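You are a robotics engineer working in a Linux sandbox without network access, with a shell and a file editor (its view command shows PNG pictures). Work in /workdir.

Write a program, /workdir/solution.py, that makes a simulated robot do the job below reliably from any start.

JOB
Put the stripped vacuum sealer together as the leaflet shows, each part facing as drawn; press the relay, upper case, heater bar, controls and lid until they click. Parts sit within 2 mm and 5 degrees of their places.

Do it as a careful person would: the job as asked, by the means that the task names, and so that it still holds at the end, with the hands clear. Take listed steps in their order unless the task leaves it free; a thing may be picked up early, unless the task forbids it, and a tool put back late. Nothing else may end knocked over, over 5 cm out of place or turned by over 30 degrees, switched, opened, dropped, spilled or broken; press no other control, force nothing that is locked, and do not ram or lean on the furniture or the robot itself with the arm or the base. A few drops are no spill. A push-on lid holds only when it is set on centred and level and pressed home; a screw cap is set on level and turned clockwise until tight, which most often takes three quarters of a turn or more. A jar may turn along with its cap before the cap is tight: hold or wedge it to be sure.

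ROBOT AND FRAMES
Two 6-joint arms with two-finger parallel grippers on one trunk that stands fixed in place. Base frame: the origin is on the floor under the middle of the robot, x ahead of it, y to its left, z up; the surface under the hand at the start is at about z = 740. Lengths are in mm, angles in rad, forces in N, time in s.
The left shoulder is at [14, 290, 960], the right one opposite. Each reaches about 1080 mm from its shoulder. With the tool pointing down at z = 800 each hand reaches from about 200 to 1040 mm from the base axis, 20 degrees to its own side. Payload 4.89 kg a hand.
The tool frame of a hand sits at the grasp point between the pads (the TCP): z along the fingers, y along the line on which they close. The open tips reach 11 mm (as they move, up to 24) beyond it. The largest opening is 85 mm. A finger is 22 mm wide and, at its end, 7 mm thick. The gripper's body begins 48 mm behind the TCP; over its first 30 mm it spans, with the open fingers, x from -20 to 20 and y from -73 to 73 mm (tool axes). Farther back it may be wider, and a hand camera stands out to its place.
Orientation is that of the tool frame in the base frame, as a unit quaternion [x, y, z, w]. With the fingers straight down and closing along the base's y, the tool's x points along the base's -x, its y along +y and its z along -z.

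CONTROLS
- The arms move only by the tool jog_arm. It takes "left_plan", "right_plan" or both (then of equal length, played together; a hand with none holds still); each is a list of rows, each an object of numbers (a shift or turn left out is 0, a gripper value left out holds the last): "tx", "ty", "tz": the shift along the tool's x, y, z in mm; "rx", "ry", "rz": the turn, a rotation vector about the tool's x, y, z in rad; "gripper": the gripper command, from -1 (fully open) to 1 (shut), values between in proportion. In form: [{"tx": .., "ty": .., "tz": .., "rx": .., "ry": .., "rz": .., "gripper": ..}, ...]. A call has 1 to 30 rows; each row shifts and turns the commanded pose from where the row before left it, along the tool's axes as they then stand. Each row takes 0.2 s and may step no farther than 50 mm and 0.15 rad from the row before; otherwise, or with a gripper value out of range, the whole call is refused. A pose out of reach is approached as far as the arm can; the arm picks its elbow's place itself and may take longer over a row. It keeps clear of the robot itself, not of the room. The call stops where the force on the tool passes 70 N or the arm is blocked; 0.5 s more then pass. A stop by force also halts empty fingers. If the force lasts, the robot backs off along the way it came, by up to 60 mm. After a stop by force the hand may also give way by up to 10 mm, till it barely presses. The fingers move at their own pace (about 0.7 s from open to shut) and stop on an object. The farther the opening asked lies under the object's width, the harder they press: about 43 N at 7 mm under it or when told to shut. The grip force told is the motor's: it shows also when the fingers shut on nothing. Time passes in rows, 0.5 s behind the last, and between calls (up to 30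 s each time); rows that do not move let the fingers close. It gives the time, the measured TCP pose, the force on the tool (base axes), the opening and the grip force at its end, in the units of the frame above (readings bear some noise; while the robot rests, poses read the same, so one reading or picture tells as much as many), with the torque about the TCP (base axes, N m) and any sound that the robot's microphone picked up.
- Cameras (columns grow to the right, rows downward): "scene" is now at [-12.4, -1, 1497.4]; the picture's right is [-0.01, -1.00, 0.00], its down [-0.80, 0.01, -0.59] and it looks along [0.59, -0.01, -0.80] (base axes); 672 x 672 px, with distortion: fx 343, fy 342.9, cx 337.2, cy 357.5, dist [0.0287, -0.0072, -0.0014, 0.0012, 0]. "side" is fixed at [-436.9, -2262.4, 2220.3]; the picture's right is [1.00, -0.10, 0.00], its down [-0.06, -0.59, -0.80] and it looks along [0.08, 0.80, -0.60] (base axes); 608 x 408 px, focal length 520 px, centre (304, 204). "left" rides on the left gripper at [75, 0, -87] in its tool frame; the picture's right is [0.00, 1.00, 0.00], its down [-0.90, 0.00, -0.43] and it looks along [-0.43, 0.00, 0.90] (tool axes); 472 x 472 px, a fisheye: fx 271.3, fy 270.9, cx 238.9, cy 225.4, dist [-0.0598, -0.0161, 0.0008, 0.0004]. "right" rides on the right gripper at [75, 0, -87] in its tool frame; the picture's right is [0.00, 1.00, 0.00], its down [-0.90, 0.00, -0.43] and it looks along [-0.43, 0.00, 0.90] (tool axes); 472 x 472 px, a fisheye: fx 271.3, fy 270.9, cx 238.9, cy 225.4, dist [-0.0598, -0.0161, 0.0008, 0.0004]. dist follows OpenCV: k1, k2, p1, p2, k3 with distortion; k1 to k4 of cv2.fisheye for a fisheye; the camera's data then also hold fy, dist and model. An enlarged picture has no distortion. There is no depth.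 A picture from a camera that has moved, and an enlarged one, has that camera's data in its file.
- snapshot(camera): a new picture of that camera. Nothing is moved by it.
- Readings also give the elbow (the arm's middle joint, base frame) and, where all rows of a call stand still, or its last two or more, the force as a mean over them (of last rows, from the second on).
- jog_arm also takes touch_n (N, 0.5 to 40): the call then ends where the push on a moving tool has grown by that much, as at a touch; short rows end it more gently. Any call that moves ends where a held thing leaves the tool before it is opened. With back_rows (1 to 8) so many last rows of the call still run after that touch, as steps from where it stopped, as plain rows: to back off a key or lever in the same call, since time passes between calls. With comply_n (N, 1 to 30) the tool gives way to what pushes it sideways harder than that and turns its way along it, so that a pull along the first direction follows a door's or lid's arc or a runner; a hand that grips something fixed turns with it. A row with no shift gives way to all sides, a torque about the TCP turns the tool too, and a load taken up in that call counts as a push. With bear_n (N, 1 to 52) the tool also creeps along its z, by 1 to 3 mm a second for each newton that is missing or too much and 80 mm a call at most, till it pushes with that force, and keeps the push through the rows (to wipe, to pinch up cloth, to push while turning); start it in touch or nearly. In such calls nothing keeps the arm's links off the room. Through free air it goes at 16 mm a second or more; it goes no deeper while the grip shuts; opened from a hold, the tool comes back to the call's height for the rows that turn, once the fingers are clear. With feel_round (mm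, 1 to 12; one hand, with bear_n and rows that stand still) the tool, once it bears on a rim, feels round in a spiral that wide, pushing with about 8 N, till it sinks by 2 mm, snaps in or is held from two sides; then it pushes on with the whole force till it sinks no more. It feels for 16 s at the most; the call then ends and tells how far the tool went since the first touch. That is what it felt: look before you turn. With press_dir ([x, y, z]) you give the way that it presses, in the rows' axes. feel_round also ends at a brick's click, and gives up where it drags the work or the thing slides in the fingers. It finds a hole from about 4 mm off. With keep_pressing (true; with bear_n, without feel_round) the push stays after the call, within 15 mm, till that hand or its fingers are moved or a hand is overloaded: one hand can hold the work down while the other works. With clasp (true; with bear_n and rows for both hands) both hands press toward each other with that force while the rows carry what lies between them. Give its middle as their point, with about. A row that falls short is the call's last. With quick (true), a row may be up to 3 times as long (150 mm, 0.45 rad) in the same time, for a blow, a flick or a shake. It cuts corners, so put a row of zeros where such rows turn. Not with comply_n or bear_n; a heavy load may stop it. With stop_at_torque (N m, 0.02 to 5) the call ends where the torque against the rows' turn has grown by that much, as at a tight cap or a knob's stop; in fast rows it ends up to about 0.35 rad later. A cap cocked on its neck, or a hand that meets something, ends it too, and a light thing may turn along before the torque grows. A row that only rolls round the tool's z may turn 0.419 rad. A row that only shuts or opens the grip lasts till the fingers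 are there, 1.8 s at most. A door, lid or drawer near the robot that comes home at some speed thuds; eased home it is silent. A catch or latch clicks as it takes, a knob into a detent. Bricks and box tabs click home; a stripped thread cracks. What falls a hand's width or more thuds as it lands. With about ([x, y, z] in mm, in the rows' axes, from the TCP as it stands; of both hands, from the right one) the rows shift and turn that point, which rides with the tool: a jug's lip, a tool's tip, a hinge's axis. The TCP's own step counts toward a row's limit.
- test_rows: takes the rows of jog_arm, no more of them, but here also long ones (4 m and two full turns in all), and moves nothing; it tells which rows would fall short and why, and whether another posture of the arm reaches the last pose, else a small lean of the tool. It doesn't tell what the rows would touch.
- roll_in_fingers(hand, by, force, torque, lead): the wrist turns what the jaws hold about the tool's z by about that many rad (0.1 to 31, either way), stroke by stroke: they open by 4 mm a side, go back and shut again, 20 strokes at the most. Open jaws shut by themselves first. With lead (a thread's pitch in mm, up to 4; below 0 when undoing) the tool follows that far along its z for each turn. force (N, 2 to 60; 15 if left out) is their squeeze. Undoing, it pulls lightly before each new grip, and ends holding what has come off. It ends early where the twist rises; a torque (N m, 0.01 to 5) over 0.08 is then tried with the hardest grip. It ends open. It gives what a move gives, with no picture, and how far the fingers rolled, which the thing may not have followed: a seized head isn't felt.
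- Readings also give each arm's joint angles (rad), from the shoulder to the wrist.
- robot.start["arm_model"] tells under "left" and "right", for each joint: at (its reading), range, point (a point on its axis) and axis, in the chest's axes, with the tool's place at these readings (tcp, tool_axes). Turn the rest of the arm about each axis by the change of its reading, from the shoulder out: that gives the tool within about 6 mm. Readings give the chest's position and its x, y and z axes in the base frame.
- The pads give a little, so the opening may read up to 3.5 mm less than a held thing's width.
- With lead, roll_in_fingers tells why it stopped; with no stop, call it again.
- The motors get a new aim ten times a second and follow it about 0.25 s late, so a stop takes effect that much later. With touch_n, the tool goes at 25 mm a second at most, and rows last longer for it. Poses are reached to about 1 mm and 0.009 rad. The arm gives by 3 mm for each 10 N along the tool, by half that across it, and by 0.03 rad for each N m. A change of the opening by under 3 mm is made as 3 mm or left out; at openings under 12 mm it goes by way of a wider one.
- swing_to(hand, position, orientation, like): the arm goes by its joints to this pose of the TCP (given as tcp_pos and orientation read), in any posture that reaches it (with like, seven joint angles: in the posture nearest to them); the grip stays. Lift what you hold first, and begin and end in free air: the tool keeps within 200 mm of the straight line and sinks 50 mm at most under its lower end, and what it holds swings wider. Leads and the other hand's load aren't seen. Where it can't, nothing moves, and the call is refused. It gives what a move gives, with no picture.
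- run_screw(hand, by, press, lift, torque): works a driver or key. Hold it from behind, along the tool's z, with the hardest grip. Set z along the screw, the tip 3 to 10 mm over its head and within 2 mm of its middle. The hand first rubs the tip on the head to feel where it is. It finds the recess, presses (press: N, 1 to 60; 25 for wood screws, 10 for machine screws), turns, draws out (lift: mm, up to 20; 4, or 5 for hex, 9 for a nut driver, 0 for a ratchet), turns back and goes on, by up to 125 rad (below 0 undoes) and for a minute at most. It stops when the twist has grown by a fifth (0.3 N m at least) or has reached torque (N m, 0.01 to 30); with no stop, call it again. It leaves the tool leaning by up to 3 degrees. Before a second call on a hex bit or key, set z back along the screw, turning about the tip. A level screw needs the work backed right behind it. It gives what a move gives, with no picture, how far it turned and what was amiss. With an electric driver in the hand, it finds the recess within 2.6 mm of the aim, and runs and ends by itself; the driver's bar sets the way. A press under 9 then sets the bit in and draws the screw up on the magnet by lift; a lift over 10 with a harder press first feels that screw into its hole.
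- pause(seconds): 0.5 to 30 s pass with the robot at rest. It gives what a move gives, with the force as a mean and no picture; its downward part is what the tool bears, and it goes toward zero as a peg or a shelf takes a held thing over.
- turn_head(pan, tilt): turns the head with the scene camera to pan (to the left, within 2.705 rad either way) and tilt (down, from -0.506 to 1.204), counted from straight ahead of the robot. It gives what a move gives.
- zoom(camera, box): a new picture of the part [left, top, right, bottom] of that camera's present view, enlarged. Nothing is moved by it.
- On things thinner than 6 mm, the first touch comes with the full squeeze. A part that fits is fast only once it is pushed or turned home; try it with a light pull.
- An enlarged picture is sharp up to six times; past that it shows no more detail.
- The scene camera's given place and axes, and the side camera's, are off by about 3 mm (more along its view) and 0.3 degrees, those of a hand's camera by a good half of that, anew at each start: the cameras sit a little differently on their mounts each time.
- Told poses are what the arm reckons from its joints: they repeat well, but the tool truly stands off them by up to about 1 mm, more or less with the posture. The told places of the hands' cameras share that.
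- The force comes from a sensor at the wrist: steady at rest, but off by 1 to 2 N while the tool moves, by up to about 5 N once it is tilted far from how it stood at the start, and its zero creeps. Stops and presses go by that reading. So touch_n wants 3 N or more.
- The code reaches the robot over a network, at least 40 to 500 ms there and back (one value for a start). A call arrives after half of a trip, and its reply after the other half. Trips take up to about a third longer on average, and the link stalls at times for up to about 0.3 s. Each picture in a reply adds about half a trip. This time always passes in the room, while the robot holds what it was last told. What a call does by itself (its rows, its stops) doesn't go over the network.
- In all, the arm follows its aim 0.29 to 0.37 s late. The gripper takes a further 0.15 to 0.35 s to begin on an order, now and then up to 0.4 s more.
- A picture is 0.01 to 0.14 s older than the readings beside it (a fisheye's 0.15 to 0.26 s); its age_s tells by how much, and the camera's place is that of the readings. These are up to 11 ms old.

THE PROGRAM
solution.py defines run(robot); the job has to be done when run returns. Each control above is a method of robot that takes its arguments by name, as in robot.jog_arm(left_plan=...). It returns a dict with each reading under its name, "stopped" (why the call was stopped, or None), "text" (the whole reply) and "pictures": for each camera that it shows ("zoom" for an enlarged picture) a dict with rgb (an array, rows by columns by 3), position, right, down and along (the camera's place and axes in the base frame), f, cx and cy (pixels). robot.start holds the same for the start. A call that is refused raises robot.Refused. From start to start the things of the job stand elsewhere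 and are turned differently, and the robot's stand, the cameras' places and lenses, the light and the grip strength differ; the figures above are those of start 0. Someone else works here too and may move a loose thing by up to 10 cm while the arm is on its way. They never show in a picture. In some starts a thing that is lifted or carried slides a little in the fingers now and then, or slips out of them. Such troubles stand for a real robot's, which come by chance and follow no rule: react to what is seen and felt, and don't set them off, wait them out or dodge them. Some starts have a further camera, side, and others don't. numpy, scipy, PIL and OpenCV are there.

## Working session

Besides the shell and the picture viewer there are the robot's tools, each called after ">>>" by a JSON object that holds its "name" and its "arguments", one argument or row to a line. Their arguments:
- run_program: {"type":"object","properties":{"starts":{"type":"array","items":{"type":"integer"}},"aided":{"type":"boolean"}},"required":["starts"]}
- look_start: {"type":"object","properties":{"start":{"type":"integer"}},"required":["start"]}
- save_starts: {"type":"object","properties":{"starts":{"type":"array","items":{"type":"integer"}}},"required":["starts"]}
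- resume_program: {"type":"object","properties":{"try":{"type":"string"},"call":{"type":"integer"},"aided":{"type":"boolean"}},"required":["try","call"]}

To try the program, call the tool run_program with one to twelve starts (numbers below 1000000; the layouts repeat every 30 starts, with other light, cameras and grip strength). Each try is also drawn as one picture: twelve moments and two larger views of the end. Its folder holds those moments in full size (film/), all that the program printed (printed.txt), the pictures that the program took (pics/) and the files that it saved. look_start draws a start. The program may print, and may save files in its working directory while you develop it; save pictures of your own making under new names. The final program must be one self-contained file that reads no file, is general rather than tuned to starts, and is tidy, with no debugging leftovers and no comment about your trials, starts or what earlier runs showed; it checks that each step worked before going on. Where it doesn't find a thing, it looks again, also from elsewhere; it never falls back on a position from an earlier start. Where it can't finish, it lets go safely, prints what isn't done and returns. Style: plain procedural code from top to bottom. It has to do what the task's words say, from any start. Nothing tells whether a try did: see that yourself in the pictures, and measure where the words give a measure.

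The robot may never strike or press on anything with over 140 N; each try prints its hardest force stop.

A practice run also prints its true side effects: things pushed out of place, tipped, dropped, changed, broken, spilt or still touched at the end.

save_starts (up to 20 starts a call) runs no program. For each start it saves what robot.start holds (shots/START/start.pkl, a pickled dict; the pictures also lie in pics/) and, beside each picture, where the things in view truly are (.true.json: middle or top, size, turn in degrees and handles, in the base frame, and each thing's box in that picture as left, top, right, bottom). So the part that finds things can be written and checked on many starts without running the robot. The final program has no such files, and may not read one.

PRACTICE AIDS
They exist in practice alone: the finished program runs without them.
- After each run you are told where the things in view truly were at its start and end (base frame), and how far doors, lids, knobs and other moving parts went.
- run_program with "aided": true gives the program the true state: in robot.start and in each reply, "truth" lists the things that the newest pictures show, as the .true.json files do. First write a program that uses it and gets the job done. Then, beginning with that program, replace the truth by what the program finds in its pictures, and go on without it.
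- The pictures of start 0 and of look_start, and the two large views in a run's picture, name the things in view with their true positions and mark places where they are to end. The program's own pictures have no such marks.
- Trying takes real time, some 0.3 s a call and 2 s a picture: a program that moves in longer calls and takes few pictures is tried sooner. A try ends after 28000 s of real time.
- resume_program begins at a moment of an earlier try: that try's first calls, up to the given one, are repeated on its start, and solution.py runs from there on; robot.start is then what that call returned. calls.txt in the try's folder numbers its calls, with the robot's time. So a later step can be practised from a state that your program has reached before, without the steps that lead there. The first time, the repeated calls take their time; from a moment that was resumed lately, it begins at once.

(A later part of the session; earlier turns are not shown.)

```bash
cd /workdir; cat src/b_parts.py; cat src/c_find.py
```

```text
# ---------------------------------------------------------------- the sealer's parts
# Each part has its origin in the middle of its foot. In a case, x runs to the right and y to the rear.

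FLOOR, DECK, RIDGE = 6.0, 22.0, 42.0
POCKETS = [(-94, 40, 46, 36), (0, 40, 84, 28), (90, 40, 22, 18), (100, -25, 18, 18), (48, -25, 20, 15)]
RIDGE_HOLES = [(-30, 42, 44.8, 20.8)] + [(x, 42, 20.8, 14.8) for x in (32, 67, 102)]
DECK_HOLES = [(0, -55, 200.8, 10.8)] + [(s * x, y, a, b) for s in (-1, 1) for x, y, a, b in
                                        ((85, 7, 15, 7), (111, -30, 5.8, 12.8), (129, -30, 12.8, 24.8))]


def lower_case():
    pieces = hollow(0, 0, 280, 132, 274.4, 126.4, 0, 20, 'dark', FLOOR) + [
        block(0, 0, 280, 132, 0, FLOOR, 'dark', drawn=False)]
    for x, y, length, width in POCKETS:
        pieces += [dict(edges=block(x, y, length + 6.8, width + 6.8, FLOOR, 12)['edges']),
                   lines(oblong(x, y, length + 3, width + 3, 12)),
                   *recess(x, y, length + 0.8, width + 0.8, FLOOR, 11),
                   *slab(x, y, length + 6.8, width + 6.8, FLOOR, 11.5, [(x, y, length + 2, width + 2)],
                         'white' if x == 48 else 'dark')]
    for s in (-1, 1):
        pieces += [drum(-52 + 42 * s, -25 + 11 * s, [(FLOOR, 4.8), (11, 4.8)], 'dark'),
                   drum(-52 + 42 * s, -25 + 11 * s, [(11, 2), (17, 2), (19, 0.6)], 'dark'),
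                   drum(-52 + 42 * s, -25 - 11 * s, [(FLOOR, 3.8), (11, 3.8)], 'dark')]
        pieces += [prism([oblong(133 * s, y, a, a, z) for a, z in ((8, FLOOR), (8, 23), (3, 28))], 'dark')
                   for y in (-59, 59)]
    return pieces


def upper_case():
    outline = [(-66, 0), (-66, DECK), (15, DECK), (15, RIDGE), (66, RIDGE), (66, 0)]
    wide, narrow = (0, -21, 200.8, 36.8), (0, -21, 180.8, 16.8)
    pieces = [block(0, 0, 280, 132, 0, DECK - 8, 'white', drawn=False), lines(oblong(0, 0, 280, 132, 0)),
              drum(-97, 42, [(RIDGE, 3), (51, 3), (52, 2)], 'white')]
    pieces += [lines([(140 * s, y, z) for y, z in outline], False, (0.7 * s, 0, 0.7)) for s in (-1, 1)]
    pieces += [lines([(-140, y, z), (140, y, z)], False) for y, z in outline[1:-1]]
    pieces += [edge for hole in RIDGE_HOLES for edge in recess(*hole, RIDGE - 6, RIDGE)]
    pieces += [edge for hole in DECK_HOLES for edge in recess(*hole, DECK - 8, DECK)]
    return (pieces + recess(*wide, DECK - 4, DECK) + recess(*narrow, DECK - 8, DECK - 4)
            + slab(0, 0, 280, 132, DECK - 8, DECK - 4, DECK_HOLES + [narrow], 'white')
            + slab(0, 0, 280, 132, DECK - 4, DECK, DECK_HOLES + [wide], 'white')
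            + slab(0, 40.5, 280, 51, DECK, RIDGE, RIDGE_HOLES, 'white')
            + [block(0, 40.5, 280, 51, DECK, RIDGE - 6, 'white', drawn=False)])


def rounded(piece):
    """Only the outline of a piece with soft edges."""
    return dict(edges=piece['edges'] * np.r_[np.ones(12), 0])


def nipple(x, low):
    return drum(x, 0, [(low, 2.5), (34, 2.5), (35, 1.5)])


def both(make):
    return make(-1) + make(1)


def lid():
    return [block(0, 0, 232, 56, 15, 23, 'dark', 0.6, 0.6, 0.6)] + both(lambda s: [
        block(85 * s, 34, 14, 12, 12, 20.5, 'dark', head=0.6, cut=0.6),
        block(85 * s, 35.5, 14, 6, 0, 12, 'dark', 1), block(111 * s, -1.5, 5, 12, 0, 15, 'dark', 1)])


def gasket(squash=1.0):
    return hollow(0, 0, 199.4, 35.4 * squash, 186, 22 * squash, 0, 11.8, 'black')


SHAPES = {
    'lower case': lower_case(),
    'upper case': upper_case(),
    'valve': [block(0, 0, 22, 18, 0, 26.5, 'red', 1.2), block(0, 0, 22.2, 18.2, 11.5, 17, 'orange'), nipple(0, 26.5)],
    'pump': [block(0, 0, 84, 28, 0, 5, 'black', 1.2), block(27, 0, 30, 27.6, 5, 27, 'black', head=0.6),
             drum(0, 17.3, [(-38.6, 12.4), (12, 12.4)], 'metal', True), nipple(30, 27)],
    'transformer': [block(0, 0, 46, 36, 0, 8.5, 'black', 1.2), block(0, 0, 46, 17.6, 8.5, 38, 'dark'),
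                    block(0, 0, 29.4, 35.6, 9, 33, 'yellow', 1.3, 1.3, 1.3)],
    'pipe': [drum(0, 12, [(-30, 5), (30, 5)], 'teal', True)] + both(
        lambda s: [drum(30 * s, 0, [(0, 6.5), (17, 6.5)], 'teal')]),
    'filter': [drum(0, 0, [(0, 7.8), (1.2, 9), (20, 9)], 'cream')],
    'relay': [block(0, 0, 20, 15, 0, 20, 'purple', 1.2)],
    'board': [block(0, 0, 100, 36, 0, 1.6, 'green'), block(0, 0, 24, 24, 1.6, 16, 'green')] + both(lambda s: [
        circle(42 * s, 11 * s, 1.6, 2.5), drum(30 * s, -8 * s, [(1.6, 4), (12.6, 4)], 'black'),
        block(24 * s, 8 * s, 10, 6, 1.6, 2.4, 'black')]),
    'tray': [rounded(block(0, 0, 180, 16, 0, 14, None, 0.8, 0.7)), lines(oblong(0, 0, 174.4, 10.4, 13.4)),
             *slab(0, 0, 178.6, 14.6, 0.8, 13.5, [(0, 0, 174.8, 10.8)], 'sky'),
             block(0, 0, 178, 14, 0, 2, 'sky', drawn=False)],
    'heater': [block(0, 0, 200, 10, 0, 12, 'brown', 0.8), block(0, 0, 194, 2.8, 12, 12.1)],
    'gasket': gasket(),
    'knob': [drum(0, 0, [(0, 10.8), (1.2, 12), (14, 12)], 'metal')],
    'catch': [block(0, 0, 12, 24, 0, 18, 'grey', 1.2, 0.5, 0.5)],
    'display': [block(0, 0, 44, 20, 0, 14, 'black', 1.2), block(0, 0, 36, 14, 14, 14.1, 'wine')],
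    'green key': [block(0, 0, 20, 14, 0, 14, 'green', 1.2)],
    'orange key': [block(0, 0, 20, 14, 0, 14, 'orange', 1.2)],
    'blue key': [block(0, 0, 20, 14, 0, 14, 'blue', 1.2)],
    'lid': lid(),
}
SYMMETRY = {'lower case': 1, 'upper case': 1, 'pump': 1, 'lid': 1, 'filter': 32, 'knob': 32}
MODELS = {kind: dict(shape(pieces), symmetry=SYMMETRY.get(kind, 2)) for kind, pieces in SHAPES.items()}


# ---------------------------------------------------------------- searching pictures for parts
# A colour is log(red / green) and log(green / blue), their tolerance, and its range of log brightness beside the wood.

COLOURS = {
    'wood': (0.165, 0.295, 0.05, -1.0, 0.6), 'white': (0.01, 0.02, 0.05, -0.2, 1.2),
    'grey': (-0.02, -0.04, 0.05, -0.7, 0.4), 'metal': (0.01, 0.02, 0.05, -0.7, 0.6),
    'dark': (-0.03, -0.06, 0.06, -1.3, -0.3), 'black': (0.01, -0.01, 0.08, -3.0, -0.7),
    'cream': (0.07, 0.16, 0.045, -0.4, 0.8), 'brown': (0.39, 0.53, 0.1, -1.2, 0.0),
    'red': (0.95, 0.12, 0.25, -1.5, 0.2), 'wine': (0.4, 0.02, 0.18, -2.0, -0.5),
    'orange': (0.6, 0.88, 0.2, -1.2, 0.4), 'yellow': (0.2, 1.3, 0.28, -1.3, 0.4),
    'green': (-0.75, 0.52, 0.25, -1.5, 0.3), 'teal': (-0.65, 0.02, 0.17, -0.9, 0.5),
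    'sky': (-0.27, -0.17, 0.09, -0.7, 0.6), 'blue': (-0.6, -0.65, 0.22, -1.2, 0.3),
    'purple': (0.3, -0.6, 0.18, -1.2, 0.4),
}
WAYS = 8
CHANNELS = {name: WAYS + n for n, name in enumerate(COLOURS)}


def tones(rgb):
    red, green, blue = np.log(np.moveaxis(rgb, -1, 0).astype(np.float32) + 4)
    return np.stack([red - green, green - blue, (red + green + blue) / 3], -1)


def colour_cast(rgb, cast=(0, 0), reaches=(0.18, 0.12, 0.08)):
    """The tint of the camera and the light, from the table's colour in a picture."""
    chroma = tones(cv2.blur(rgb, (3, 3)))[::3, ::3, :2].reshape(-1, 2) - COLOURS['wood'][:2]
    for reach in reaches:
        near = np.linalg.norm(chroma - cast, axis=1) < reach
        cast = np.median(chroma[near], 0) if near.mean() > 0.1 else cast
    return cast


def chart(view, cast, shrink):
    """A smaller copy of a view with maps of its edges, by direction, and of each colour."""
    shrink = max(shrink, 1)
    image, rgb = (cv2.resize(view[k].astype(np.float32), None, fx=1 / shrink, fy=1 / shrink,
                             interpolation=cv2.INTER_AREA) for k in ('image', 'rgb'))
    across, down = (cv2.Sobel(image, cv2.CV_32F, a, 1 - a) / 4 for a in (1, 0))
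    whole = (across ** 2 + down ** 2).sum(-1) + 1e-6
    clear = whole / (whole + (2.5 * np.percentile(whole, 40) ** 0.5 + view['grain']) ** 2)
    maps = []
    for angle in np.arange(WAYS) * np.pi / WAYS:
        share = ((float(np.cos(angle)) * across + float(np.sin(angle)) * down) ** 2).sum(-1) / whole
        maps.append(cv2.dilate(clear * share ** 3, np.ones((3, 3), np.uint8)))
    tone = tones(cv2.GaussianBlur(rgb, (0, 0), 0.6))
    light = None
    for first, second, tolerance, darkest, brightest in COLOURS.values():
        off = ((tone[..., 0] - first - cast[0]) ** 2 + (tone[..., 1] - second - cast[1]) ** 2) / tolerance ** 2
        if light is None:
            wood = (off < 2).astype(np.float32) + 1e-4
            light = tone[..., 2] - cv2.blur(wood * tone[..., 2], (151, 151)) / cv2.blur(wood, (151, 151))
        off += (light - np.clip(light, darkest, brightest)) ** 2 / 0.2 ** 2
        maps.append(1 / (1 + (off / 4) ** 2))
    return dict(frame=view['frame'], f=view['f'] / shrink, centre=(view['centre'] + 0.5) / shrink - 0.5,
                image=image, maps=np.pad(np.array(maps, np.float32), ((0, 0), (1, 1), (1, 1))))


def stencil(model, frame, eye, others=()):
    """What an eye should see of a model: its edge points, coloured points on it, and points just beside it."""
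    seen = in_sight(model, frame, eye, others)
    seen = seen[np.linspace(0, len(seen) - 1, min(len(seen), 90)).astype(int)]
    local = carry(inverse(frame), eye)
    aims = model['middle'] + SCATTER[:320, ::2] * (model['size'] + 14 + 0.1 * model['size'][:2].min())
    rays = unit(aims - local)
    reach = strike(model, local[None], rays)
    channels = np.array([CHANNELS.get(solid['colour'], 0) for solid in model['solids']])[reach.argmin(1)]
    on, beside = np.isfinite(reach.min(1)) & (channels > 0), np.isinf(strike(model, local[None], rays, 2.5).min(1))
    for other, place in others:
        free = ~hidden(other, place, carry(frame, aims), eye)
        on, beside = on & free, beside & free
    on, beside = np.flatnonzero(on)[:70], np.flatnonzero(beside)[:30]
    return dict(seen=seen, on=local + rays[on] * reach[on].min(1, keepdims=True), channels=channels[on],
                beside=aims[beside])


def likeness(sheet, model, frame, marks, shifts):
    """How like the model a chart looks at each shift of its pose: in edges, and in colours on it and round it."""
    seen, channels = marks['seen'], marks['channels']
    if not len(seen) or not len(channels):
        return np.zeros((2, len(shifts)))
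    edge = carry(frame, model['points'][seen])
    along = project(sheet, edge + shifts.mean(0) + model['ways'][seen] @ frame[:3, :3].T) - project(
        sheet, edge + shifts.mean(0))
    ways = np.round(np.arctan2(along[:, 0], -along[:, 1]) * WAYS / np.pi).astype(int) % WAYS
    points = np.vstack([edge, carry(frame, marks['on']), carry(frame, marks['beside'])])
    local = (carry(inverse(sheet['frame']), points).T[:, :, None].astype(np.float32)
             + (shifts @ sheet['frame'][:3, :3]).T[:, None].astype(np.float32))
    _, rows, columns = sheet['maps'].shape
    x, y = (np.clip(local[k] / local[2] * np.float32(sheet['f']) + np.float32(sheet['centre'][k] + 1.5), 0,
                    size - 1).astype(np.int32) for k, size in enumerate((columns, rows)))
    cells = np.split(y * columns + x, np.cumsum([len(seen), len(channels)]))
    maps = sheet['maps'].reshape(len(sheet['maps']), -1)
    counts = np.bincount(channels)
    edges = np.average(maps[ways[:, None], cells[0]], 0, model['weight'][seen])
    colours = np.average(maps[channels[:, None], cells[1]], 0, counts[channels] ** -0.3)
    apart = (maps[CHANNELS['wood']][cells[2]] + 1 - maps[counts.argmax()][cells[2]]).sum(0)
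    return np.array([edges, colours * (0.2 + 0.4 * (apart + 1) / (len(cells[2]) + 0.5))])


def search(sheet, model, rest, places, step, others=()):
    """The likeliest poses of a model that rests as given, turned any way, with its middle over one of the places."""
    if not len(places):
        return []
    eye, found = sheet['frame'][:3, 3], []
    span = 2 * np.pi / (model['symmetry'] if rest[2, 2] > 0.9 else 1)
    count = int(np.ceil(span * np.linalg.norm(model['size'][:2]) / 2 / min(1.3 * step, 8)))
    cells = (places[:, :2] - places[:, :2].min(0)) // 220 @ (1, 100)
    for cell in np.unique(cells):
        spots = places[cells == cell]
        middle = spots.mean(0)
        for n in range(count):
            frame = flat(*middle, span * n / count) @ rest
            if n % max(int(count * 0.4 / span), 1) == 0:
                marks = stencil(model, frame, eye, others)
            scores = likeness(sheet, model, frame, marks, spots - middle).prod(0)
            found += [(scores[k], pose(spots[k] - middle) @ frame) for k in np.argsort(-scores)[:2]]
    found.sort(key=lambda entry: -entry[0])
    kept = []
    for score, frame in found[:300]:
        if score > 0.5 * found[0][0] and not any(alike(model, frame, other, 2.5 * step) for _, other in kept):
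            kept.append((score, frame))
    return kept


def twins(model):
    """The turns that leave a model looking as it did."""
    return [flat(0, 0, 0, 2 * np.pi * n / model['symmetry']) for n in range(model['symmetry'])]


def alike(model, frame, other, within_mm):
    corners = model['middle'] + model['size'] * np.array([(1, 1, 1), (-1, -1, 1), (1, -1, -1)]) / 2
    return any(np.linalg.norm(carry(frame @ twin, corners) - carry(other, corners), axis=1).max() < within_mm
               for twin in twins(model))


def resting(model, turn=(0, 0, 0)):
    """The pose of a turned model that lies on the level z = 0 with its middle over the origin."""
    frame = pose(axes=spin(turn))
    return pose([*-carry(frame, model['middle'])[:2], -carry(frame, model['corners'])[:, 2].min()]) @ frame


def sightings(view, sheet, model, rests, places, step, others=(), most=6):
    """Search, fit the best finds and rate them: (rating, pose), the best first."""
    rough = sorted((find for rest in rests for find in search(sheet, model, rest, places, step, others)),
                   key=lambda entry: -entry[0])
    found = []
    for _, frame in rough[:most]:
        frame, merit = fit([view], model, frame, (5, 5, 0.5, 1e-4, 1e-4, 0.2), step * np.array(
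            [0.6, 0.5, 0.35, 0.25, 0.15, 0.08, 0.05]), others)
        marks = stencil(model, frame, view['frame'][:3, 3], others)
        found.append((merit * likeness(sheet, model, frame, marks, np.zeros((1, 3)))[1, 0], frame))
    return sorted(found, key=lambda entry: -entry[0])


def corner_cuts(view, model, frame, way):
    """Seen from straight above, how many more millimetres are cut off a block's corners at one end than at the other."""
    axes = np.array([way, np.cross(UP, way)])
    corners = box_corners(model, frame)
    half = np.ptp(corners @ axes.T, axis=0) / 2
    steps = np.stack(np.meshgrid(*(np.arange(-h - 3, h + 3, 0.1) for h in half)), -1)
    middle = np.r_[corners.mean(0)[:2], corners[:, 2].max() - 1]
    chroma = sample(tones(cv2.GaussianBlur(view['rgb'], (0, 0), 1.2))[..., :2], project(view, middle + steps @ axes))
    beyond = (np.abs(steps) - half).max(-1)
    own, table = (np.linalg.norm(chroma - np.median(chroma[zone], 0), axis=-1) for zone in (beyond < -1, beyond > 1.5))
    inside = cv2.morphologyEx(((own < table) & (beyond < 1.5)).astype(np.uint8), cv2.MORPH_OPEN, np.ones((5, 5)))
    reach = (steps[inside > 0] @ np.array([(1, 0), (1, 1), (1, -1), (-1, 0), (-1, 1), (-1, -1)]).T).max(0, initial=0)
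    return reach @ (2, -1, -1, -2, 1, 1)


def foot_found(view, model, frame):
    """A plain block fills the same room in several poses; only its foot is chamfered. Gives the pose that the view shows."""
    poses = [frame @ nudge(np.eye(4), model['middle'], np.r_[0, 0, 0, turn.as_rotvec()]) for turn in Rotation.create_group('O')
             if np.abs(np.abs(turn.apply(model['size'])) - model['size']).max() < 1]
    lying = [(corner_cuts(view, model, other, -other[:3, 2]), other) for other in poses if abs(other[2, 2]) < 0.5]
    standing = [(0.8, other) for other in [frame] * int(frame[2, 2] < -0.5) + poses if other[2, 2] > 0.5 or other is frame]
    return max(standing + lying, key=lambda entry: entry[0])[1]


def grid(low, high, step, z):
    x, y = np.meshgrid(np.arange(low[0], high[0] + step / 2, step), np.arange(low[1], high[1] + step / 2, step))
    return np.column_stack([x.ravel(), y.ravel(), np.full(x.size, z)])


def likely_places(sheet, model, places):
    """Those places that have enough of the model's colours about them."""
    width = np.sort(model['size'])[1]
    side = int(1.5 * width / pixel_size(sheet, places.mean(0))) | 1
    colours = sheet['maps'][[CHANNELS[c] for c in {solid['colour'] for solid in model['solids']} if c]].max(0)
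    share = look_up(cv2.blur(colours, (side, side)), project(sheet, places + model['middle'] * (0, 0, 1)) + 1)
    return places[share > (0.4 if width > 100 else 0.15)]


def mosaic(tiles):
    """One picture out of enlarged pictures that a camera took from one place."""
    f = tiles[0]['f']
    corners = np.array([(np.array([[0.5], [len(t['rgb']) - 1]]) - (t['cx'], t['cy'])) * f / t['f'] for t in tiles])
    low, high = corners[:, 0].min(0), corners[:, 1].max(0)
    size = tuple(int(n) for n in high - low)
    canvas = np.zeros(size[::-1] + (3,), np.uint8)
    for tile in tiles:
        scale = f / tile['f']
        warp = np.column_stack([np.eye(2) * scale, (0.5 - np.array([tile['cx'], tile['cy']])) * scale - low])
        cv2.warpAffine(tile['rgb'], warp, size, canvas, borderMode=cv2.BORDER_TRANSPARENT)
    return dict(tiles[0], rgb=canvas, cx=0.5 - low[0], cy=0.5 - low[1])
```

```bash
cd /workdir; cat src/d_hand.py; cat src/e_table.py
```

```text
# ---------------------------------------------------------------- the hand and arm
# The hand's shape is given in its tool frame.

SIDE = {'left': 1, 'right': -1}
TURN_STEP = np.radians(0.5)
PAD_WIDTH, PAD_LENGTH, PAD_THICK, PAD_CORNER = 21.8, 37.2, 6.62, 4.6


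def tip(opening):
    """How far the fingertips reach beyond the TCP."""
    return np.sqrt(57.5 ** 2 - (opening / 2 - 5.6) ** 2) - 33.2


def hand_boxes(opening):
    """Pads, their backs, knuckles, links, palm, body and camera, each as (x, y, length, width, low, high)."""
    end, half = tip(opening), opening / 2
    finger = [(PAD_WIDTH, half, half + PAD_THICK, end - PAD_LENGTH, end),
              (15, half + PAD_THICK, half + 13.5, end - 38, end - 8),
              (27, half + 3, half + 34, end - 55, end - 38), (38, 0.6 * half + 3, 70, -100, end - 55)]
    return ([(0, s * (inner + outer) / 2, length, outer - inner, low, high)
             for s in (-1, 1) for length, inner, outer, low, high in finger]
            + [(0, 0, 40, 60, -92, -48), (0, 0, 76, 76, -200, -92), (80, 0, 38, 30, -125, -83)])


@lru_cache(64)
def hand_model(opening):
    """The fingers, with those edges of the pads that the hand's camera sees."""
    x, end, root = PAD_WIDTH / 2, tip(opening), tip(opening) - PAD_LENGTH
    bend, rim = end - PAD_CORNER, end - 0.725 * PAD_CORNER
    pieces = [block(*box, drawn=False) for box in hand_boxes(opening)[:-2]]
    for s in (-1, 1):
        inner, layer, outer = s * (opening / 2 + np.array([0, 1.6, PAD_THICK]))
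        pieces += [lines([(x, y, root), (x, y, bend)], False, (1, 0, 0)) for y in (inner, layer, outer)]
        pieces += 3 * [lines([(x, inner, z), (x, outer, z)], False, (1, 0, 0)) for z in (root, rim)]
        pieces += [lines([(x - PAD_CORNER, inner, end), (PAD_CORNER - x, inner, end)], False, (0, -s, 0)),
                   lines([(-x, inner, bend), (-x, inner, root)], False, (0, -s, 0))]
    return shape(pieces)


@lru_cache(64)
def hand_points(opening):
    return np.vstack([box_points(np.array([x, y, (low + high) / 2]), np.array([length, width, high - low]),
                                 8 if high > 0 else 25) for x, y, length, width, low, high in hand_boxes(opening)])


def tool_pose(place, yaw, tilt=0.0):
    """A pose with the fingers down, closing along a level line; a positive tilt raises the camera's side."""
    return pose(place, spin((0, 0, yaw)) @ np.diag([-1.0, 1, -1]) @ spin((0, tilt, 0)))


def yaw_and_tilt(frame):
    return np.arctan2(-frame[0, 1], frame[1, 1]), np.arctan2(frame[2, 0], -frame[2, 2])


def wrist(hand, frame):
    """For a tool pose: the wrist's three joints, how far the arm is stretched, and the last joint's roll."""
    base = np.array([60, 420 * SIDE[hand], 960])
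    outer = frame[:3, 3] - 242 * frame[:3, 2]
    out = (outer - base)[:2]
    heading = np.arctan2(out[1], out[0]) + SIDE[hand] * np.arcsin(133.3 / max(np.linalg.norm(out), 134))
    across = np.array([-np.sin(heading), np.cos(heading), 0])
    axis = unit(np.cross(frame[:3, 2], across))
    inner = outer - 100 * axis
    forearm = inner + 133.3 * SIDE[hand] * across
    return dict(joints=np.array([outer, inner, forearm]), stretch=np.linalg.norm(forearm - base),
                roll=np.arctan2(-axis @ frame[:3, 1], -axis @ frame[:3, 0]))


def between(hand, start, end, pace, turn):
    """Evenly spaced poses up to the end pose; the yaw goes round the way that the wrist allows."""
    (yaw, tilt), (last_yaw, last_tilt) = yaw_and_tilt(start), yaw_and_tilt(end)
    swing = wrap(last_yaw - yaw)
    swing += 2 * np.pi * np.round((wrist(hand, end)['roll'] - wrist(hand, start)['roll'] - swing) / (2 * np.pi))
    shift = end[:3, 3] - start[:3, 3]
    count = int(max(np.linalg.norm(shift) / pace, np.hypot(swing, last_tilt - tilt) / turn)) + 1
    return [tool_pose(start[:3, 3] + share * shift, yaw + share * swing, tilt + share * (last_tilt - tilt))
            for share in np.arange(1, count) / count] + [end]


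def rows_through(hand, start, frames, pace, turn):
    path = [start]
    for frame in frames:
        path += between(hand, path[-1], frame, pace, turn)
    steps = [inverse(a) @ b for a, b in zip(path, path[1:])]
    return [dict(zip(('tx', 'ty', 'tz', 'rx', 'ry', 'rz'), map(float, np.r_[step[:3, 3], spin_of(step)])))
            for step in steps]


# ---------------------------------------------------------------- moving and looking
# The job is a dict that holds the robot, its newest readings and all that has been found out.


class Hitch(Exception):
    """A step did not come off and has to be taken again."""


def here(job, hand):
    return pose(job['read'][hand + '_tcp_pos'], Rotation.from_quat(job['read'][hand + '_orientation']).as_matrix())


def aimed(job, hand):
    """The hand's pose, with the orientation that it was last given unless it has strayed from that."""
    now = here(job, hand)
    if np.linalg.norm(spin_of(job['aim'][hand].T @ now[:3, :3])) > 0.025:
        job['aim'][hand] = now[:3, :3]
    return pose(now[:3, 3], job['aim'][hand])


def width(job, hand):
    return job['read'][hand + '_width']


def raised(frame, by):
    return flat(0, 0, by) @ frame


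def jog(job, hand, rows, **options):
    """Play the rows; tells why they were stopped, if they were."""
    for first in range(0, len(rows), 30):
        reply = job['robot'].jog_arm(**{hand + '_plan': rows[first:first + 30]}, **options)
        job['read'].update(reply)
        job['clicks'] += any(line.startswith('heard') and ('snap' in line or 'click' in line)
                             for line in reply['text'].splitlines())
        if reply['stopped']:
            return reply['stopped']
    return None


def finger_row(opening):
    return dict(gripper=float(np.clip(1 - opening / 42.5, -1, 1)))


def grip(job, hand, opening):
    jog(job, hand, [finger_row(opening)])


def move(job, hand, frames, opening=None, pace=45, settle=False, **options):
    rows = rows_through(hand, aimed(job, hand), frames, pace, 0.13)
    if opening is not None:
        rows[0].update(finger_row(opening))
    stopped = jog(job, hand, rows + [{}] * (2 * settle), **options)
    if not stopped:
        job['aim'][hand] = frames[-1][:3, :3]
    return stopped


def shift(job, hand, by, **options):
    """Go straight by whole millimetres, which is the step in which the arm settles."""
    return move(job, hand, [pose(np.round(by)) @ aimed(job, hand)], **options)


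def trim(job, hand, frame, point=(0, 0, 0), **options):
    """A small move to a pose in the arm's own steps, which brings a point of the tool frame nearest to its place."""
    now, start = here(job, hand), aimed(job, hand)
    turn = spin(np.round(spin_of(frame @ inverse(now)) / TURN_STEP) * TURN_STEP)
    by = carry(frame, point) - turn @ now[:3, :3] @ point - now[:3, 3]
    return move(job, hand, [pose(start[:3, 3] + np.round(by), turn @ start[:3, :3])], **options)


def lens_pixels(lens, camera, points):
    """Where points lie in a camera's whole, distorted picture."""
    local = carry(inverse(camera), points).reshape(-1, 1, 3)
    local[..., 2] = np.maximum(local[..., 2], 1)
    matrix = np.array([[lens['f'], 0, lens['cx']], [0, lens.get('fy', lens['f']), lens['cy']], [0, 0, 1]])
    model = cv2.fisheye if lens.get('model') == 'fisheye' else cv2
    bend = np.array(lens.get('dist', np.zeros(4)), float)
    return model.projectPoints(local, np.zeros(3), np.zeros(3), matrix, bend)[0][:, 0]


def enlarge(job, camera, middle, side):
    size = np.array(job['lens'][camera]['rgb'].shape[1::-1])
    side = int(np.clip(side, size.min() / 6 + 1, 0.72 * size.min()))
    left, top = (int(n) for n in np.clip(middle - side / 2, 0, size - side))
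    return job['robot'].zoom(camera=camera, box=[left, top, left + side, top + side])['pictures']['zoom']


def look(job, hand, points, margin):
    """An enlarged view from the hand's camera that takes in the points and a margin round them."""
    camera = here(job, hand) @ job['mount'][hand]
    spread = np.vstack([points + margin * way for way in np.array([(1, 0, 0), (-1, 0, 0), (0, 1, 0), (0, -1, 0)])])
    lens = job['lens'][hand]
    pixels = np.clip(lens_pixels(lens, camera, spread), 0, lens['rgb'].shape[1::-1])
    low, high = pixels.min(0), pixels.max(0)
    return make_view(enlarge(job, hand, (low + high) / 2, max(high - low)), camera)


def is_long(model):
    return model['size'][0] > 150


def study(job, hand, model, frame, margin):
    """Enlarged views of a part: of all of it and, if it is long, of the end under the camera."""
    corners = box_corners(model, frame)
    nearest = np.argsort(np.linalg.norm(corners - (here(job, hand) @ job['mount'][hand])[:3, 3], axis=1))[:4]
    return [look(job, hand, corners, margin)] + ([look(job, hand, corners[nearest], 18)] if is_long(model) else [])


def fingers(job, hand):
    return hand_model(width(job, hand)), here(job, hand)


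def calibrate(job, hand):
    """Find where the hand's camera truly sits by looking at the pads, and its tint by looking at the table."""
    picture = job['lens'][hand] = job['robot'].snapshot(camera=hand)['pictures'][hand]
    job['mount'][hand] = told = inverse(here(job, hand)) @ camera_frame(picture)
    job['cast'][hand] = colour_cast(picture['rgb'][40:240, 100:-100])
    model, tool = fingers(job, hand)
    views = [look(job, hand, carry(tool, model['points'][s * model['points'][:, 1] > 0]), 5) for s in (-1, 1)]
    found, merit = refine(views, model, tool, (5, 5, 6, 0.004, 0.004, 0.004))
    if merit > 0.7:
        job['mount'][hand] = inverse(found) @ tool @ told
    return merit > 0.7


# ---------------------------------------------------------------- what lies on the table
# A thing is a dict with its kind and its pose, which is None while it is lost.

TABLE = 740.0
NEAR, FAR, CELL = np.array([220, -700]), np.array([1080, 760]), 4
PARKS = {'high': (470, 330, 1220), 'aside': (420, 660, 1030)}
QUARTER = np.pi / 2
TURNS = [(0, 0, 0), (QUARTER, 0, 0), (0, QUARTER, 0), (np.pi, 0, 0)]
USUAL_TURN = {'relay': TURNS[1], 'catch': TURNS[2]}


def model_of(job, thing):
    return job['built'] if thing is job['case'] else MODELS[thing['kind']]


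def middle_of(job, thing):
    return carry(thing['pose'], model_of(job, thing)['middle'])


def placed_things(job, but=None):
    return [thing for thing in [job['case'], *job['loose']] if thing is not but and thing['pose'] is not None]


def gaps(model, frame, points):
    """How far points lie outside a model's bounding box."""
    return (np.abs(carry(inverse(frame), points) - model['middle']) - model['size'] / 2).max(-1)


def true_gaps(model, frame, points):
    """The same, but for near points how far they lie outside the model itself."""
    result = gaps(model, frame, points)
    near = carry(inverse(frame), points[result < 7])
    beyond = near @ model['planes'][:, :3].T - model['planes'][:, 3]
    result[result < 7] = np.maximum.reduceat(beyond, model['starts'], 1).min(1)
    return result


def clutter_under(job, points):
    return look_up(job['clutter'], (points[..., :2] + job['slant'] - NEAR) / CELL)


def crowding(job, points, but=None):
    """How much points run into or come near other things; 0 where they are well clear."""
    cost = np.clip(TABLE + clutter_under(job, points) + 5 - points[:, 2], 0, 40)
    cost = 0.05 * cost[clutter_under(job, points) > 0].sum() + 20 * np.maximum(TABLE + 0.5 - points[:, 2], 0).sum()
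    for thing in placed_things(job, but):
        cost += 0.05 * (np.clip(7 - true_gaps(model_of(job, thing), thing['pose'], points), 0, 12) ** 2).sum()
    return cost


def strain(job, hand, frame):
    """How near a tool pose brings the arm to its limits or its wrist to the table; 0 where it is at ease."""
    arm = wrist(hand, frame)
    low = TABLE + 110 + clutter_under(job, arm['joints']) - arm['joints'][:, 2]
    return (5 * max(arm['stretch'] - 795, 0) + 2000 * max(abs(arm['roll']) - 2.8, 0)
            + 2 * np.clip(low, 0, 60).sum())


def skyline(job, points):
    """The height of whatever stands under or just beside each point."""
    heights = TABLE + clutter_under(job, points)
    for thing in placed_things(job):
        corners = box_corners(model_of(job, thing), thing['pose'])
        level = np.column_stack([points[:, :2], np.full(len(points), corners[:, 2].mean())])
        over = gaps(model_of(job, thing), thing['pose'], level) < 15
        heights[over] = np.maximum(heights[over], corners[:, 2].max())
    return heights


def holding(job, hand):
    return job['load'] is not None and job['load']['hand'] == hand


def load_points(job):
    """Points round the held part, in the tool frame."""
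    model = MODELS[job['load']['thing']['kind']]
    return carry(job['load']['held'], box_points(model['middle'], model['size'], 12))


def travel(job, hand, frames, **options):
    """A move through what should be free air."""
    for path in (frames, frames[-1:]):
        stopped = move(job, hand, path, **options)
        if stopped:
            break
        if np.linalg.norm(here(job, hand)[:3, 3] - frames[-1][:3, 3]) < 3:
            return
    job['shunned'].append((hand, frames[-1]))
    raise Hitch(f'the {hand} hand ' + ('was stopped on its way' if stopped else 'did not reach its aim'))


def flight(job, hand, end):
    """The present pose and an end pose, both raised as far as needed to go from one to the other over everything."""
    start, points, gap = aimed(job, hand), hand_points(70), 25
    if holding(job, hand):
        points, gap = np.vstack([hand_points(width(job, hand)), load_points(job)]), 12
    level = 0
    for frame in [start, *between(hand, start, end, 25, 0.25)]:
        swept = carry(frame, points)
        level = max(level, frame[2, 3] + (skyline(job, swept) - swept[:, 2]).max() + gap)
    return [raised(frame, max(level - frame[2, 3], 0)) for frame in (start, end)]


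def park(job, hand, place):
    if job['parked'].get(hand) != place:
        x, y, z = PARKS[place]
        end = tool_pose((x, SIDE[hand] * y, z), 0)
        up, over = flight(job, hand, tool_pose((*end[:2, 3], TABLE + 200), 0))
        part_way = pose((*(0.6 * up[:2, 3] + 0.4 * end[:2, 3]), max(up[2, 3], over[2, 3])), up[:3, :3])
        move(job, hand, [up, part_way, end], None if holding(job, hand) else 70, settle=True)
        job['parked'][hand] = place


def take_turn(job, hand):
    """Get the other hand out of this one's way."""
    for other in SIDE:
        if other != hand:
            park(job, other, 'aside')
    job['parked'][hand] = None


def head_view(job):
    """The whole table as the head's camera sees it."""
    lens = job['lens']['scene']
    pixels = lens_pixels(lens, camera_frame(lens), [(x, y, TABLE) for x in (NEAR[0], FAR[0]) for y in (NEAR[1], FAR[1])])
    low, high = np.maximum(pixels.min(0), 0), np.minimum(pixels.max(0), lens['rgb'].shape[1::-1])
    side = max((high - low) / (4, 2)) + 4
    columns, rows = (np.linspace(low[k] + side / 2, high[k] - side / 2, n) for k, n in enumerate((4, 2)))
    picture = mosaic([enlarge(job, 'scene', np.array([x, y]), side) for y in rows for x in columns])
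    return make_view(picture, pose((*-job['slant'], 0)) @ camera_frame(picture))


def map_clutter(job, view, sheet):
    """Bound the height of all that is neither bare table nor a known part. Only leaflets, which lean back, are tall."""
    strange = (sheet['maps'][CHANNELS['wood'], 1:-1, 1:-1] < 0.25).astype(np.uint8)
    for thing in placed_things(job):
        corners = box_corners(model_of(job, thing), thing['pose'], 5)
        cv2.fillConvexPoly(strange, cv2.convexHull(project(sheet, corners).astype(np.int32)), 0)
    strange = cv2.morphologyEx(strange, cv2.MORPH_OPEN, np.ones((3, 3), np.uint8))
    strange = cv2.morphologyEx(strange, cv2.MORPH_CLOSE, np.ones((5, 5), np.uint8))
    cells = grid(NEAR, FAR, CELL, TABLE).reshape(-1, (FAR[0] - NEAR[0]) // CELL + 1, 3) - (*job['slant'], 0)
    layers = np.cumprod([look_up(strange, project(sheet, cells + (0, 0, z))) for z in range(0, 270, 10)], 0)
    count = np.cumsum(layers[0], 1)
    depth = CELL * (count - np.maximum.accumulate(np.where(layers[0], 0, count), 1))
    heights = np.minimum(10 * layers.sum(0), np.maximum(1.7 * depth, 110)).astype(np.float32)
    job['clutter'] = cv2.dilate(heights, np.ones((3, 3), np.uint8))


def survey(job, place='high', wanted=None):
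    """With the arms parked, see whether the known things still lie where they did, and search for the others.
    The wanted thing is searched for on any of its sides."""
    for hand in SIDE:
        park(job, hand, place)
    view = head_view(job)
    sheet = chart(view, job['cast'].setdefault('scene', colour_cast(view['rgb'])), 2)
    places = grid(NEAR + 30, FAR - 30, 4, TABLE)
    finds = []
    for thing in [job['case'], *job['loose']]:
        if job['load'] and thing is job['load']['thing']:
            continue
        model, found = model_of(job, thing), []
        step = 4 if model['size'][:2].min() < 100 else 8
        if thing['pose'] is not None:
            middle = middle_of(job, thing)
            rest = pose((-middle[0], -middle[1], -TABLE)) @ thing['pose']
            found = sightings(view, sheet, model, [rest], grid(middle - 12, middle + 12, step, TABLE), step, most=4)
        if not found or found[0][0] < 0.4:
            turns = TURNS if thing is wanted else [USUAL_TURN.get(thing['kind'], TURNS[0])]
            likely = likely_places(sheet, model, places[(places[:, :2] % step < 4).all(1)])
            found += sightings(view, sheet, model, [resting(model, turn) for turn in turns], likely, step, most=10)
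        spots = [spot for kind, spot in job['refuted'] if kind == thing['kind']]
        finds += [(rating * 0.55 ** sum(gaps(model, frame, spot) < 5 for spot in spots), thing, frame)
                  for rating, frame in found]
    for thing in placed_things(job):
        thing['pose'] = None
    for rating, thing, frame in sorted(finds, key=lambda find: -find[0]):
        model = model_of(job, thing)
        middle = carry(frame, model['middle'])
        taken = any(gaps(model_of(job, other), other['pose'], middle) < 3 or gaps(model, frame, middle_of(job, other)) < 3
                    for other in placed_things(job))
        if thing['pose'] is None and rating > 0.2 and not taken:
            thing.update({'pose': frame, 'rating': rating, 'any side': thing is wanted})
    map_clutter(job, view, sheet)
```

```bash
cd /workdir; cat src/f_pick.py
```

```text
# ---------------------------------------------------------------- choosing a grasp
# A hold on an upright part: the place of the fingertips (x, y, z), their turn in quarters, and the width between them.
# A plan is a dict: the hand, the tool's pose in the part's frame, the width, the opening, and what the grasp is for.

KEY_HOLDS = [(0, 0, 8, 0, 14), (0, 0, 8, 1, 20)]
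HOLDS = {
    'valve': [(0, 0, 15, 0, 18), (0, 0, 15, 1, 22)], 'pump': [(22, 0, 17, 0, 27.6)],
    'transformer': [(0, 0, 20, 1, 46), (0, 0, 17, 0, 35.6)], 'pipe': [(0, 0, 5, 0, 10)],
    'filter': [(0, 0, 9, n / 3, 18) for n in range(6)], 'relay': [(0, 0, 9, 0, 15), (0, 0, 9, 1, 20)],
    'board': [(0, 0, 6, 0, 24)], 'upper case': [(0, 40.5, 25, 0, 51)],
    'tray': [(0, 0, 7.5, 0, 16)], 'heater': [(0, 0, 8.5, 0, 10)], 'gasket': [(0, 0, 6, 0, 36)],
    'knob': [(0, 0, 4, n / 3, 24) for n in range(6)], 'catch': [(0, 0, 10, 0, 24), (0, 0, 10, 1, 12)],
    'display': [(0, 0, 8, 0, 20), (0, 0, 8, 1, 44)], 'green key': KEY_HOLDS, 'orange key': KEY_HOLDS,
    'blue key': KEY_HOLDS, 'lid': [(0, 0, 17, 0, 56)],
}
DETOUR = 40


def upright(frame):
    return frame[2, 2] > 0.9


def heading(way):
    return np.arctan2(way[1], way[0])


def grasp_pose(tips, yaw, tilt, span):
    return tool_pose(tips, yaw, tilt) @ pose((0, 0, -tip(span)))


def level_axes(model, frame):
    """The axes of a resting part that lie level, each way round, with the part's width across them."""
    axes = [k for k in range(3) if abs(frame[2, k]) < 0.5]
    return [(s * unit(frame[:3, k] * (1, 1, 0)), model['size'][other]) for k, other in (axes[:2], axes[1::-1])
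            for s in (-1, 1)]


def seating_grasps(kind, frame):
    return [(frame @ grasp_pose((x, y, z), (quarters + flip) * QUARTER, 0, span), span)
            for x, y, z, quarters, span in HOLDS[kind] for flip in (0, 2)]


def turning_grasps(kind, frame):
    """Slanted grasps from which a quarter turn of the hand about its closing line stands the part up."""
    model, grasps = MODELS[kind], []
    middle = carry(frame, model['middle'])
    for way, span in level_axes(model, frame):
        if span < 74 and (way @ frame[:3, 2] > 0.7 or frame[2, 2] < -0.7):
            foot, low = (box_corners(model, frame) @ np.column_stack([way, UP])).min(0)
            for yaw, tilt in ((heading(-way), -0.62), (heading(way), QUARTER - 0.62)):
                sine, cosine = abs(np.sin(tilt)), np.cos(tilt)
                out = max(foot + 1.2 + PAD_WIDTH / 2 * cosine - middle @ way, -6 * sine)
                up = max(low + 1.2 + PAD_WIDTH / 2 * sine - middle[2], -6 * cosine)
                grasps.append((grasp_pose(middle + out * way + up * UP, yaw, tilt, span), span))
    return grasps


def fetching_grasps(kind, frame):
    """Any grasps, leaning ones too, by which the part can be brought to a better place."""
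    model = MODELS[kind]
    middle = carry(frame, model['middle'])
    low, top = np.sort(box_corners(model, frame)[:, 2])[[0, -1]] + (1.5, 0)
    holds = [(carry(tool, (0, 0, tip(span))), yaw_and_tilt(tool)[0], span) for tool, span in seating_grasps(kind, frame)]
    if not upright(frame):
        holds = [(np.r_[middle[:2], top - 8], heading(way), span) for way, span in level_axes(model, frame) if span < 74]
    return [(grasp_pose((*tips[:2], max(tips[2] - 3 * abs(tilt), low + PAD_WIDTH / 2 * abs(tilt))), yaw, tilt, span), span)
            for tips, yaw, span in holds for tilt in (0, -0.4, 0.4)]


def unease(job, hand, tool):
    """What speaks against a tool pose: strain, reaching across, and earlier mishaps near it."""
    mishaps = sum(other == hand and np.linalg.norm((frame - tool)[:2, 3]) < 40 and np.trace(
        frame[:3, :3].T @ tool[:3, :3]) > 2.9 for other, frame in job['shunned'])
    return (max(strain(job, hand, tool), strain(job, hand, raised(tool, 70))) + 30 * mishaps
            + 0.02 * max(100 - SIDE[hand] * tool[1, 3], 0) + abs(wrist(hand, tool)['roll']))


def homes(job, seat):
    """The poses in which a part is at home on its seat."""
    return [job['case']['pose'] @ pose(seat['place']) @ twin for twin in twins(MODELS[seat['kind']])[::-1]]


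def plans(job, thing, frame, seat, hands, fetching=False):
    """The ways to take up a part that lies at the given pose, the best first."""
    purpose, grasps = ('seat', seating_grasps) if upright(frame) else ('turn', turning_grasps)
    if fetching:
        purpose, grasps = 'fetch', fetching_grasps
    found = []
    for tool, span in grasps(thing['kind'], frame):
        crowded, opening = min((crowding(job, carry(tool, hand_points(span + room)), thing) + cost, span + room)
                               for room, cost in ((14, 0), (7, 3)))
        hold = inverse(frame) @ tool
        for hand in hands:
            cost = crowded + unease(job, hand, tool) + (DETOUR + 10 * abs(yaw_and_tilt(tool)[1])) * fetching
            if purpose == 'seat':
                cost += min(unease(job, hand, home @ hold) for home in homes(job, seat))
            found.append(dict(cost=cost, hand=hand, hold=hold, span=span, opening=opening, purpose=purpose))
    return sorted(found, key=lambda plan: plan['cost'])


def best_plan(job, thing, seat, hands):
    found = plans(job, thing, thing['pose'], seat, hands)[:1]
    if not found or found[0]['cost'] > DETOUR:
        found += plans(job, thing, thing['pose'], seat, hands, True)[:1]
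    if not found:
        raise Hitch(f'the {thing["kind"]} lies so that it cannot be gripped')
    return min(found, key=lambda plan: plan['cost'])


# ---------------------------------------------------------------- taking parts up and putting them down

SQUEEZE = {'gasket': 6}
PLAIN = ('relay', 'catch', 'filter', 'knob', 'green key', 'orange key', 'blue key')


def lose(job, thing, why):
    thing['pose'] = None
    raise Hitch(f'the {thing["kind"]} {why}')


def locate(job, hand, thing, reach):
    """Find a thing with the hand's camera, within reach of where it is thought to lie."""
    model, middle = model_of(job, thing), middle_of(job, thing)
    others = [fingers(job, hand)] + ([] if thing is job['case'] else [(job['built'], job['case']['pose'])])
    view = look(job, hand, box_corners(model, thing['pose']), reach + 6)
    step = np.clip(model['size'][:2].min() / 8, 1.6, 4)
    cast = colour_cast(view['rgb'], job['cast'][hand], (0.12, 0.08))
    sheet = chart(view, cast, step / 1.6 / pixel_size(view, middle))
    rests = [pose((-middle[0], -middle[1], -TABLE)) @ thing['pose']]
    if thing.pop('any side', False):
        rests = [resting(model, turn) for turn in TURNS]
    found = sightings(view, sheet, model, rests, grid(middle - reach, middle + reach, step, TABLE), step, others)
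    if not found or found[0][0] < 0.16:
        job['refuted'].append((thing['kind'], middle))
        job['shunned'].append((hand, here(job, hand)))
        lose(job, thing, 'is not where it was seen')
    views = study(job, hand, model, found[0][1], 4)
    doubt = (7 if is_long(model) else 3, 3, 0, 0, 0, 8 / model['size'].max())
    thing['pose'], _ = max((refine(views, model, frame, doubt, others, spin((0, 0, heading(frame[:3, 0]))))
                            for rating, frame in found[:3] if rating > 0.6 * found[0][0]), key=lambda entry: entry[1])
    return views[0]


def hover(job, hand, tool, opening=70):
    take_turn(job, hand)
    travel(job, hand, [*flight(job, hand, tool), tool], opening=opening, settle=True)


def vantage(job, hand, thing, grasp):
    """A pose near a grasp from which the camera looks straight down on a part, or on one end of a long part."""
    model = MODELS[thing['kind']]
    if is_long(model):
        return raised(grasp, 110)
    top = np.r_[middle_of(job, thing)[:2], box_corners(model, thing['pose'])[:, 2].max()]
    tools = {turn: tool_pose(top + (55 + 0.2 * model['size'].max()) * UP, yaw_and_tilt(grasp)[0] + turn)
             @ pose(-job['mount'][hand][:3, 3] * (1, 1, 0)) for turn in np.arange(-6, 6) * np.pi / 6}
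    return tools[min(tools, key=lambda turn: unease(job, hand, tools[turn]) + 2 * abs(turn)
                     + crowding(job, carry(raised(tools[turn], -10), hand_points(70))))]


def gripped(job):
    """The held part's pose."""
    return here(job, job['load']['hand']) @ job['load']['held']


def take(job, thing, seat):
    """Look at a part from above, grip it and note how it sits in the fingers."""
    plan = best_plan(job, thing, seat, SIDE)
    hand = plan['hand']
    hover(job, hand, vantage(job, hand, thing, thing['pose'] @ plan['hold']))
    view = locate(job, hand, thing, 20)
    if thing['kind'] in PLAIN:
        aside = (middle_of(job, thing) - view['frame'][:3, 3]) * (1, 1, 0)
        if np.linalg.norm(aside) > 4:
            travel(job, hand, [pose(aside) @ aimed(job, hand)], settle=True)
            view = locate(job, hand, thing, 8)
        thing['pose'] = foot_found(view, MODELS[thing['kind']], thing['pose'])
    plan = best_plan(job, thing, seat, [hand])
    tool, span = thing['pose'] @ plan['hold'], plan['span']
    hover(job, hand, raised(tool, 40), plan['opening'])
    travel(job, hand, [tool], pace=4, touch_n=8)
    grip(job, hand, max(span - SQUEEZE.get(thing['kind'], 10), 0))
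    if not span - 4.8 < width(job, hand) < span + 2.5:
        job['shunned'].append((hand, tool))
        grip(job, hand, plan['opening'])
        raise Hitch(f'the fingers missed the {thing["kind"]}')
    model = shape(gasket(width(job, hand) / 36)) if thing['kind'] == 'gasket' else MODELS[thing['kind']]
    tool = here(job, hand)
    slip = inverse(tool) @ thing['pose'] @ plan['hold']
    squared = tool @ pose(slip[:3, 3] * (1, 0, 1), spin(spin_of(slip) * (0, 1, 0))) @ inverse(plan['hold'])
    frame, merit = refine(study(job, hand, model, squared, 4), model, squared, (3, 0.8, 0, 0, 0, 0.012),
                          [fingers(job, hand), (job['built'], job['case']['pose'])], spin((0, 0, yaw_and_tilt(tool)[0])))
    job['load'] = dict(plan, thing=thing, model=model, held=inverse(tool) @ frame, merit=merit, width=width(job, hand))
    thing['pose'] = None
    return plan


def release(job, room):
    load = job['load']
    load['thing']['pose'] = gripped(job)
    grip(job, load['hand'], load['span'] + room)
    job['load'] = None


def free_spots(job, model, near):
    """Places on the table with room round them for a part and the fingers, those near a point first."""
    spots = grid((320, -450), (720, 450), 25, TABLE)
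    turns = np.arange(16) * np.pi / 8
    ring = np.column_stack([np.cos(turns), np.sin(turns), 0 * turns])
    taken = sum((skyline(job, (spots[:, None] + radius * ring).reshape(-1, 3)) > TABLE).reshape(len(spots), -1).sum(1)
                * 60 / radius for radius in np.arange(10, model['size'].max() / 2 + 75, 15))
    chosen = []
    for spot in spots[np.argsort(taken + 0.01 * np.linalg.norm(spots - near, axis=1))]:
        if len(chosen) < 5 and all(np.linalg.norm(spot - other) > 90 for other in chosen):
            chosen.append(spot)
    return chosen


def put_down(job, seat, stand_up=False):
    """Set the held part on a free place from which it is easy to take again."""
    load = job['load']
    hand, thing, model = load['hand'], load['thing'], MODELS[load['thing']['kind']]
    axes = gripped(job)[:3, :3]
    if stand_up:
        tool = here(job, hand)
        axes = spin(tool[:3, 1] * -np.sign(yaw_and_tilt(tool)[1]) * QUARTER) @ axes
    top = axes[:, np.abs(axes[2]).argmax()]
    rest = resting(model, spin_of(spin(np.cross(top * np.sign(top[2]), UP)) @ axes))
    points = np.vstack([hand_points(load['span'] + 14), load_points(job)])
    options = []
    for spot in free_spots(job, model, job['case']['pose'][:3, 3] + (-60, 200 * SIDE[hand], 0)):
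        for yaw in np.arange(12) * np.pi / 6:
            frame = flat(*spot, yaw) @ rest
            tool = frame @ inverse(load['held'])
            options.append((crowding(job, carry(raised(tool, 1), points)) + unease(job, hand, tool), frame))
    options = sorted(options, key=lambda option: option[0])[:24]
    frame = min(options, key=lambda option: option[0] + sum(
        plan['cost'] for plan in plans(job, thing, option[1], seat, SIDE)[:1]))[1]
    tool = frame @ inverse(load['held'])
    job['parked'][hand] = None
    travel(job, hand, [*flight(job, hand, tool), raised(tool, 14)])
    move(job, hand, [raised(tool, -8)], pace=1, touch_n=4)
    release(job, 14)
    thing['pose'] = pose(np.r_[middle_of(job, thing)[:2] - carry(frame, model['middle'])[:2], 0]) @ frame
    shift(job, hand, 45 * UP)
```

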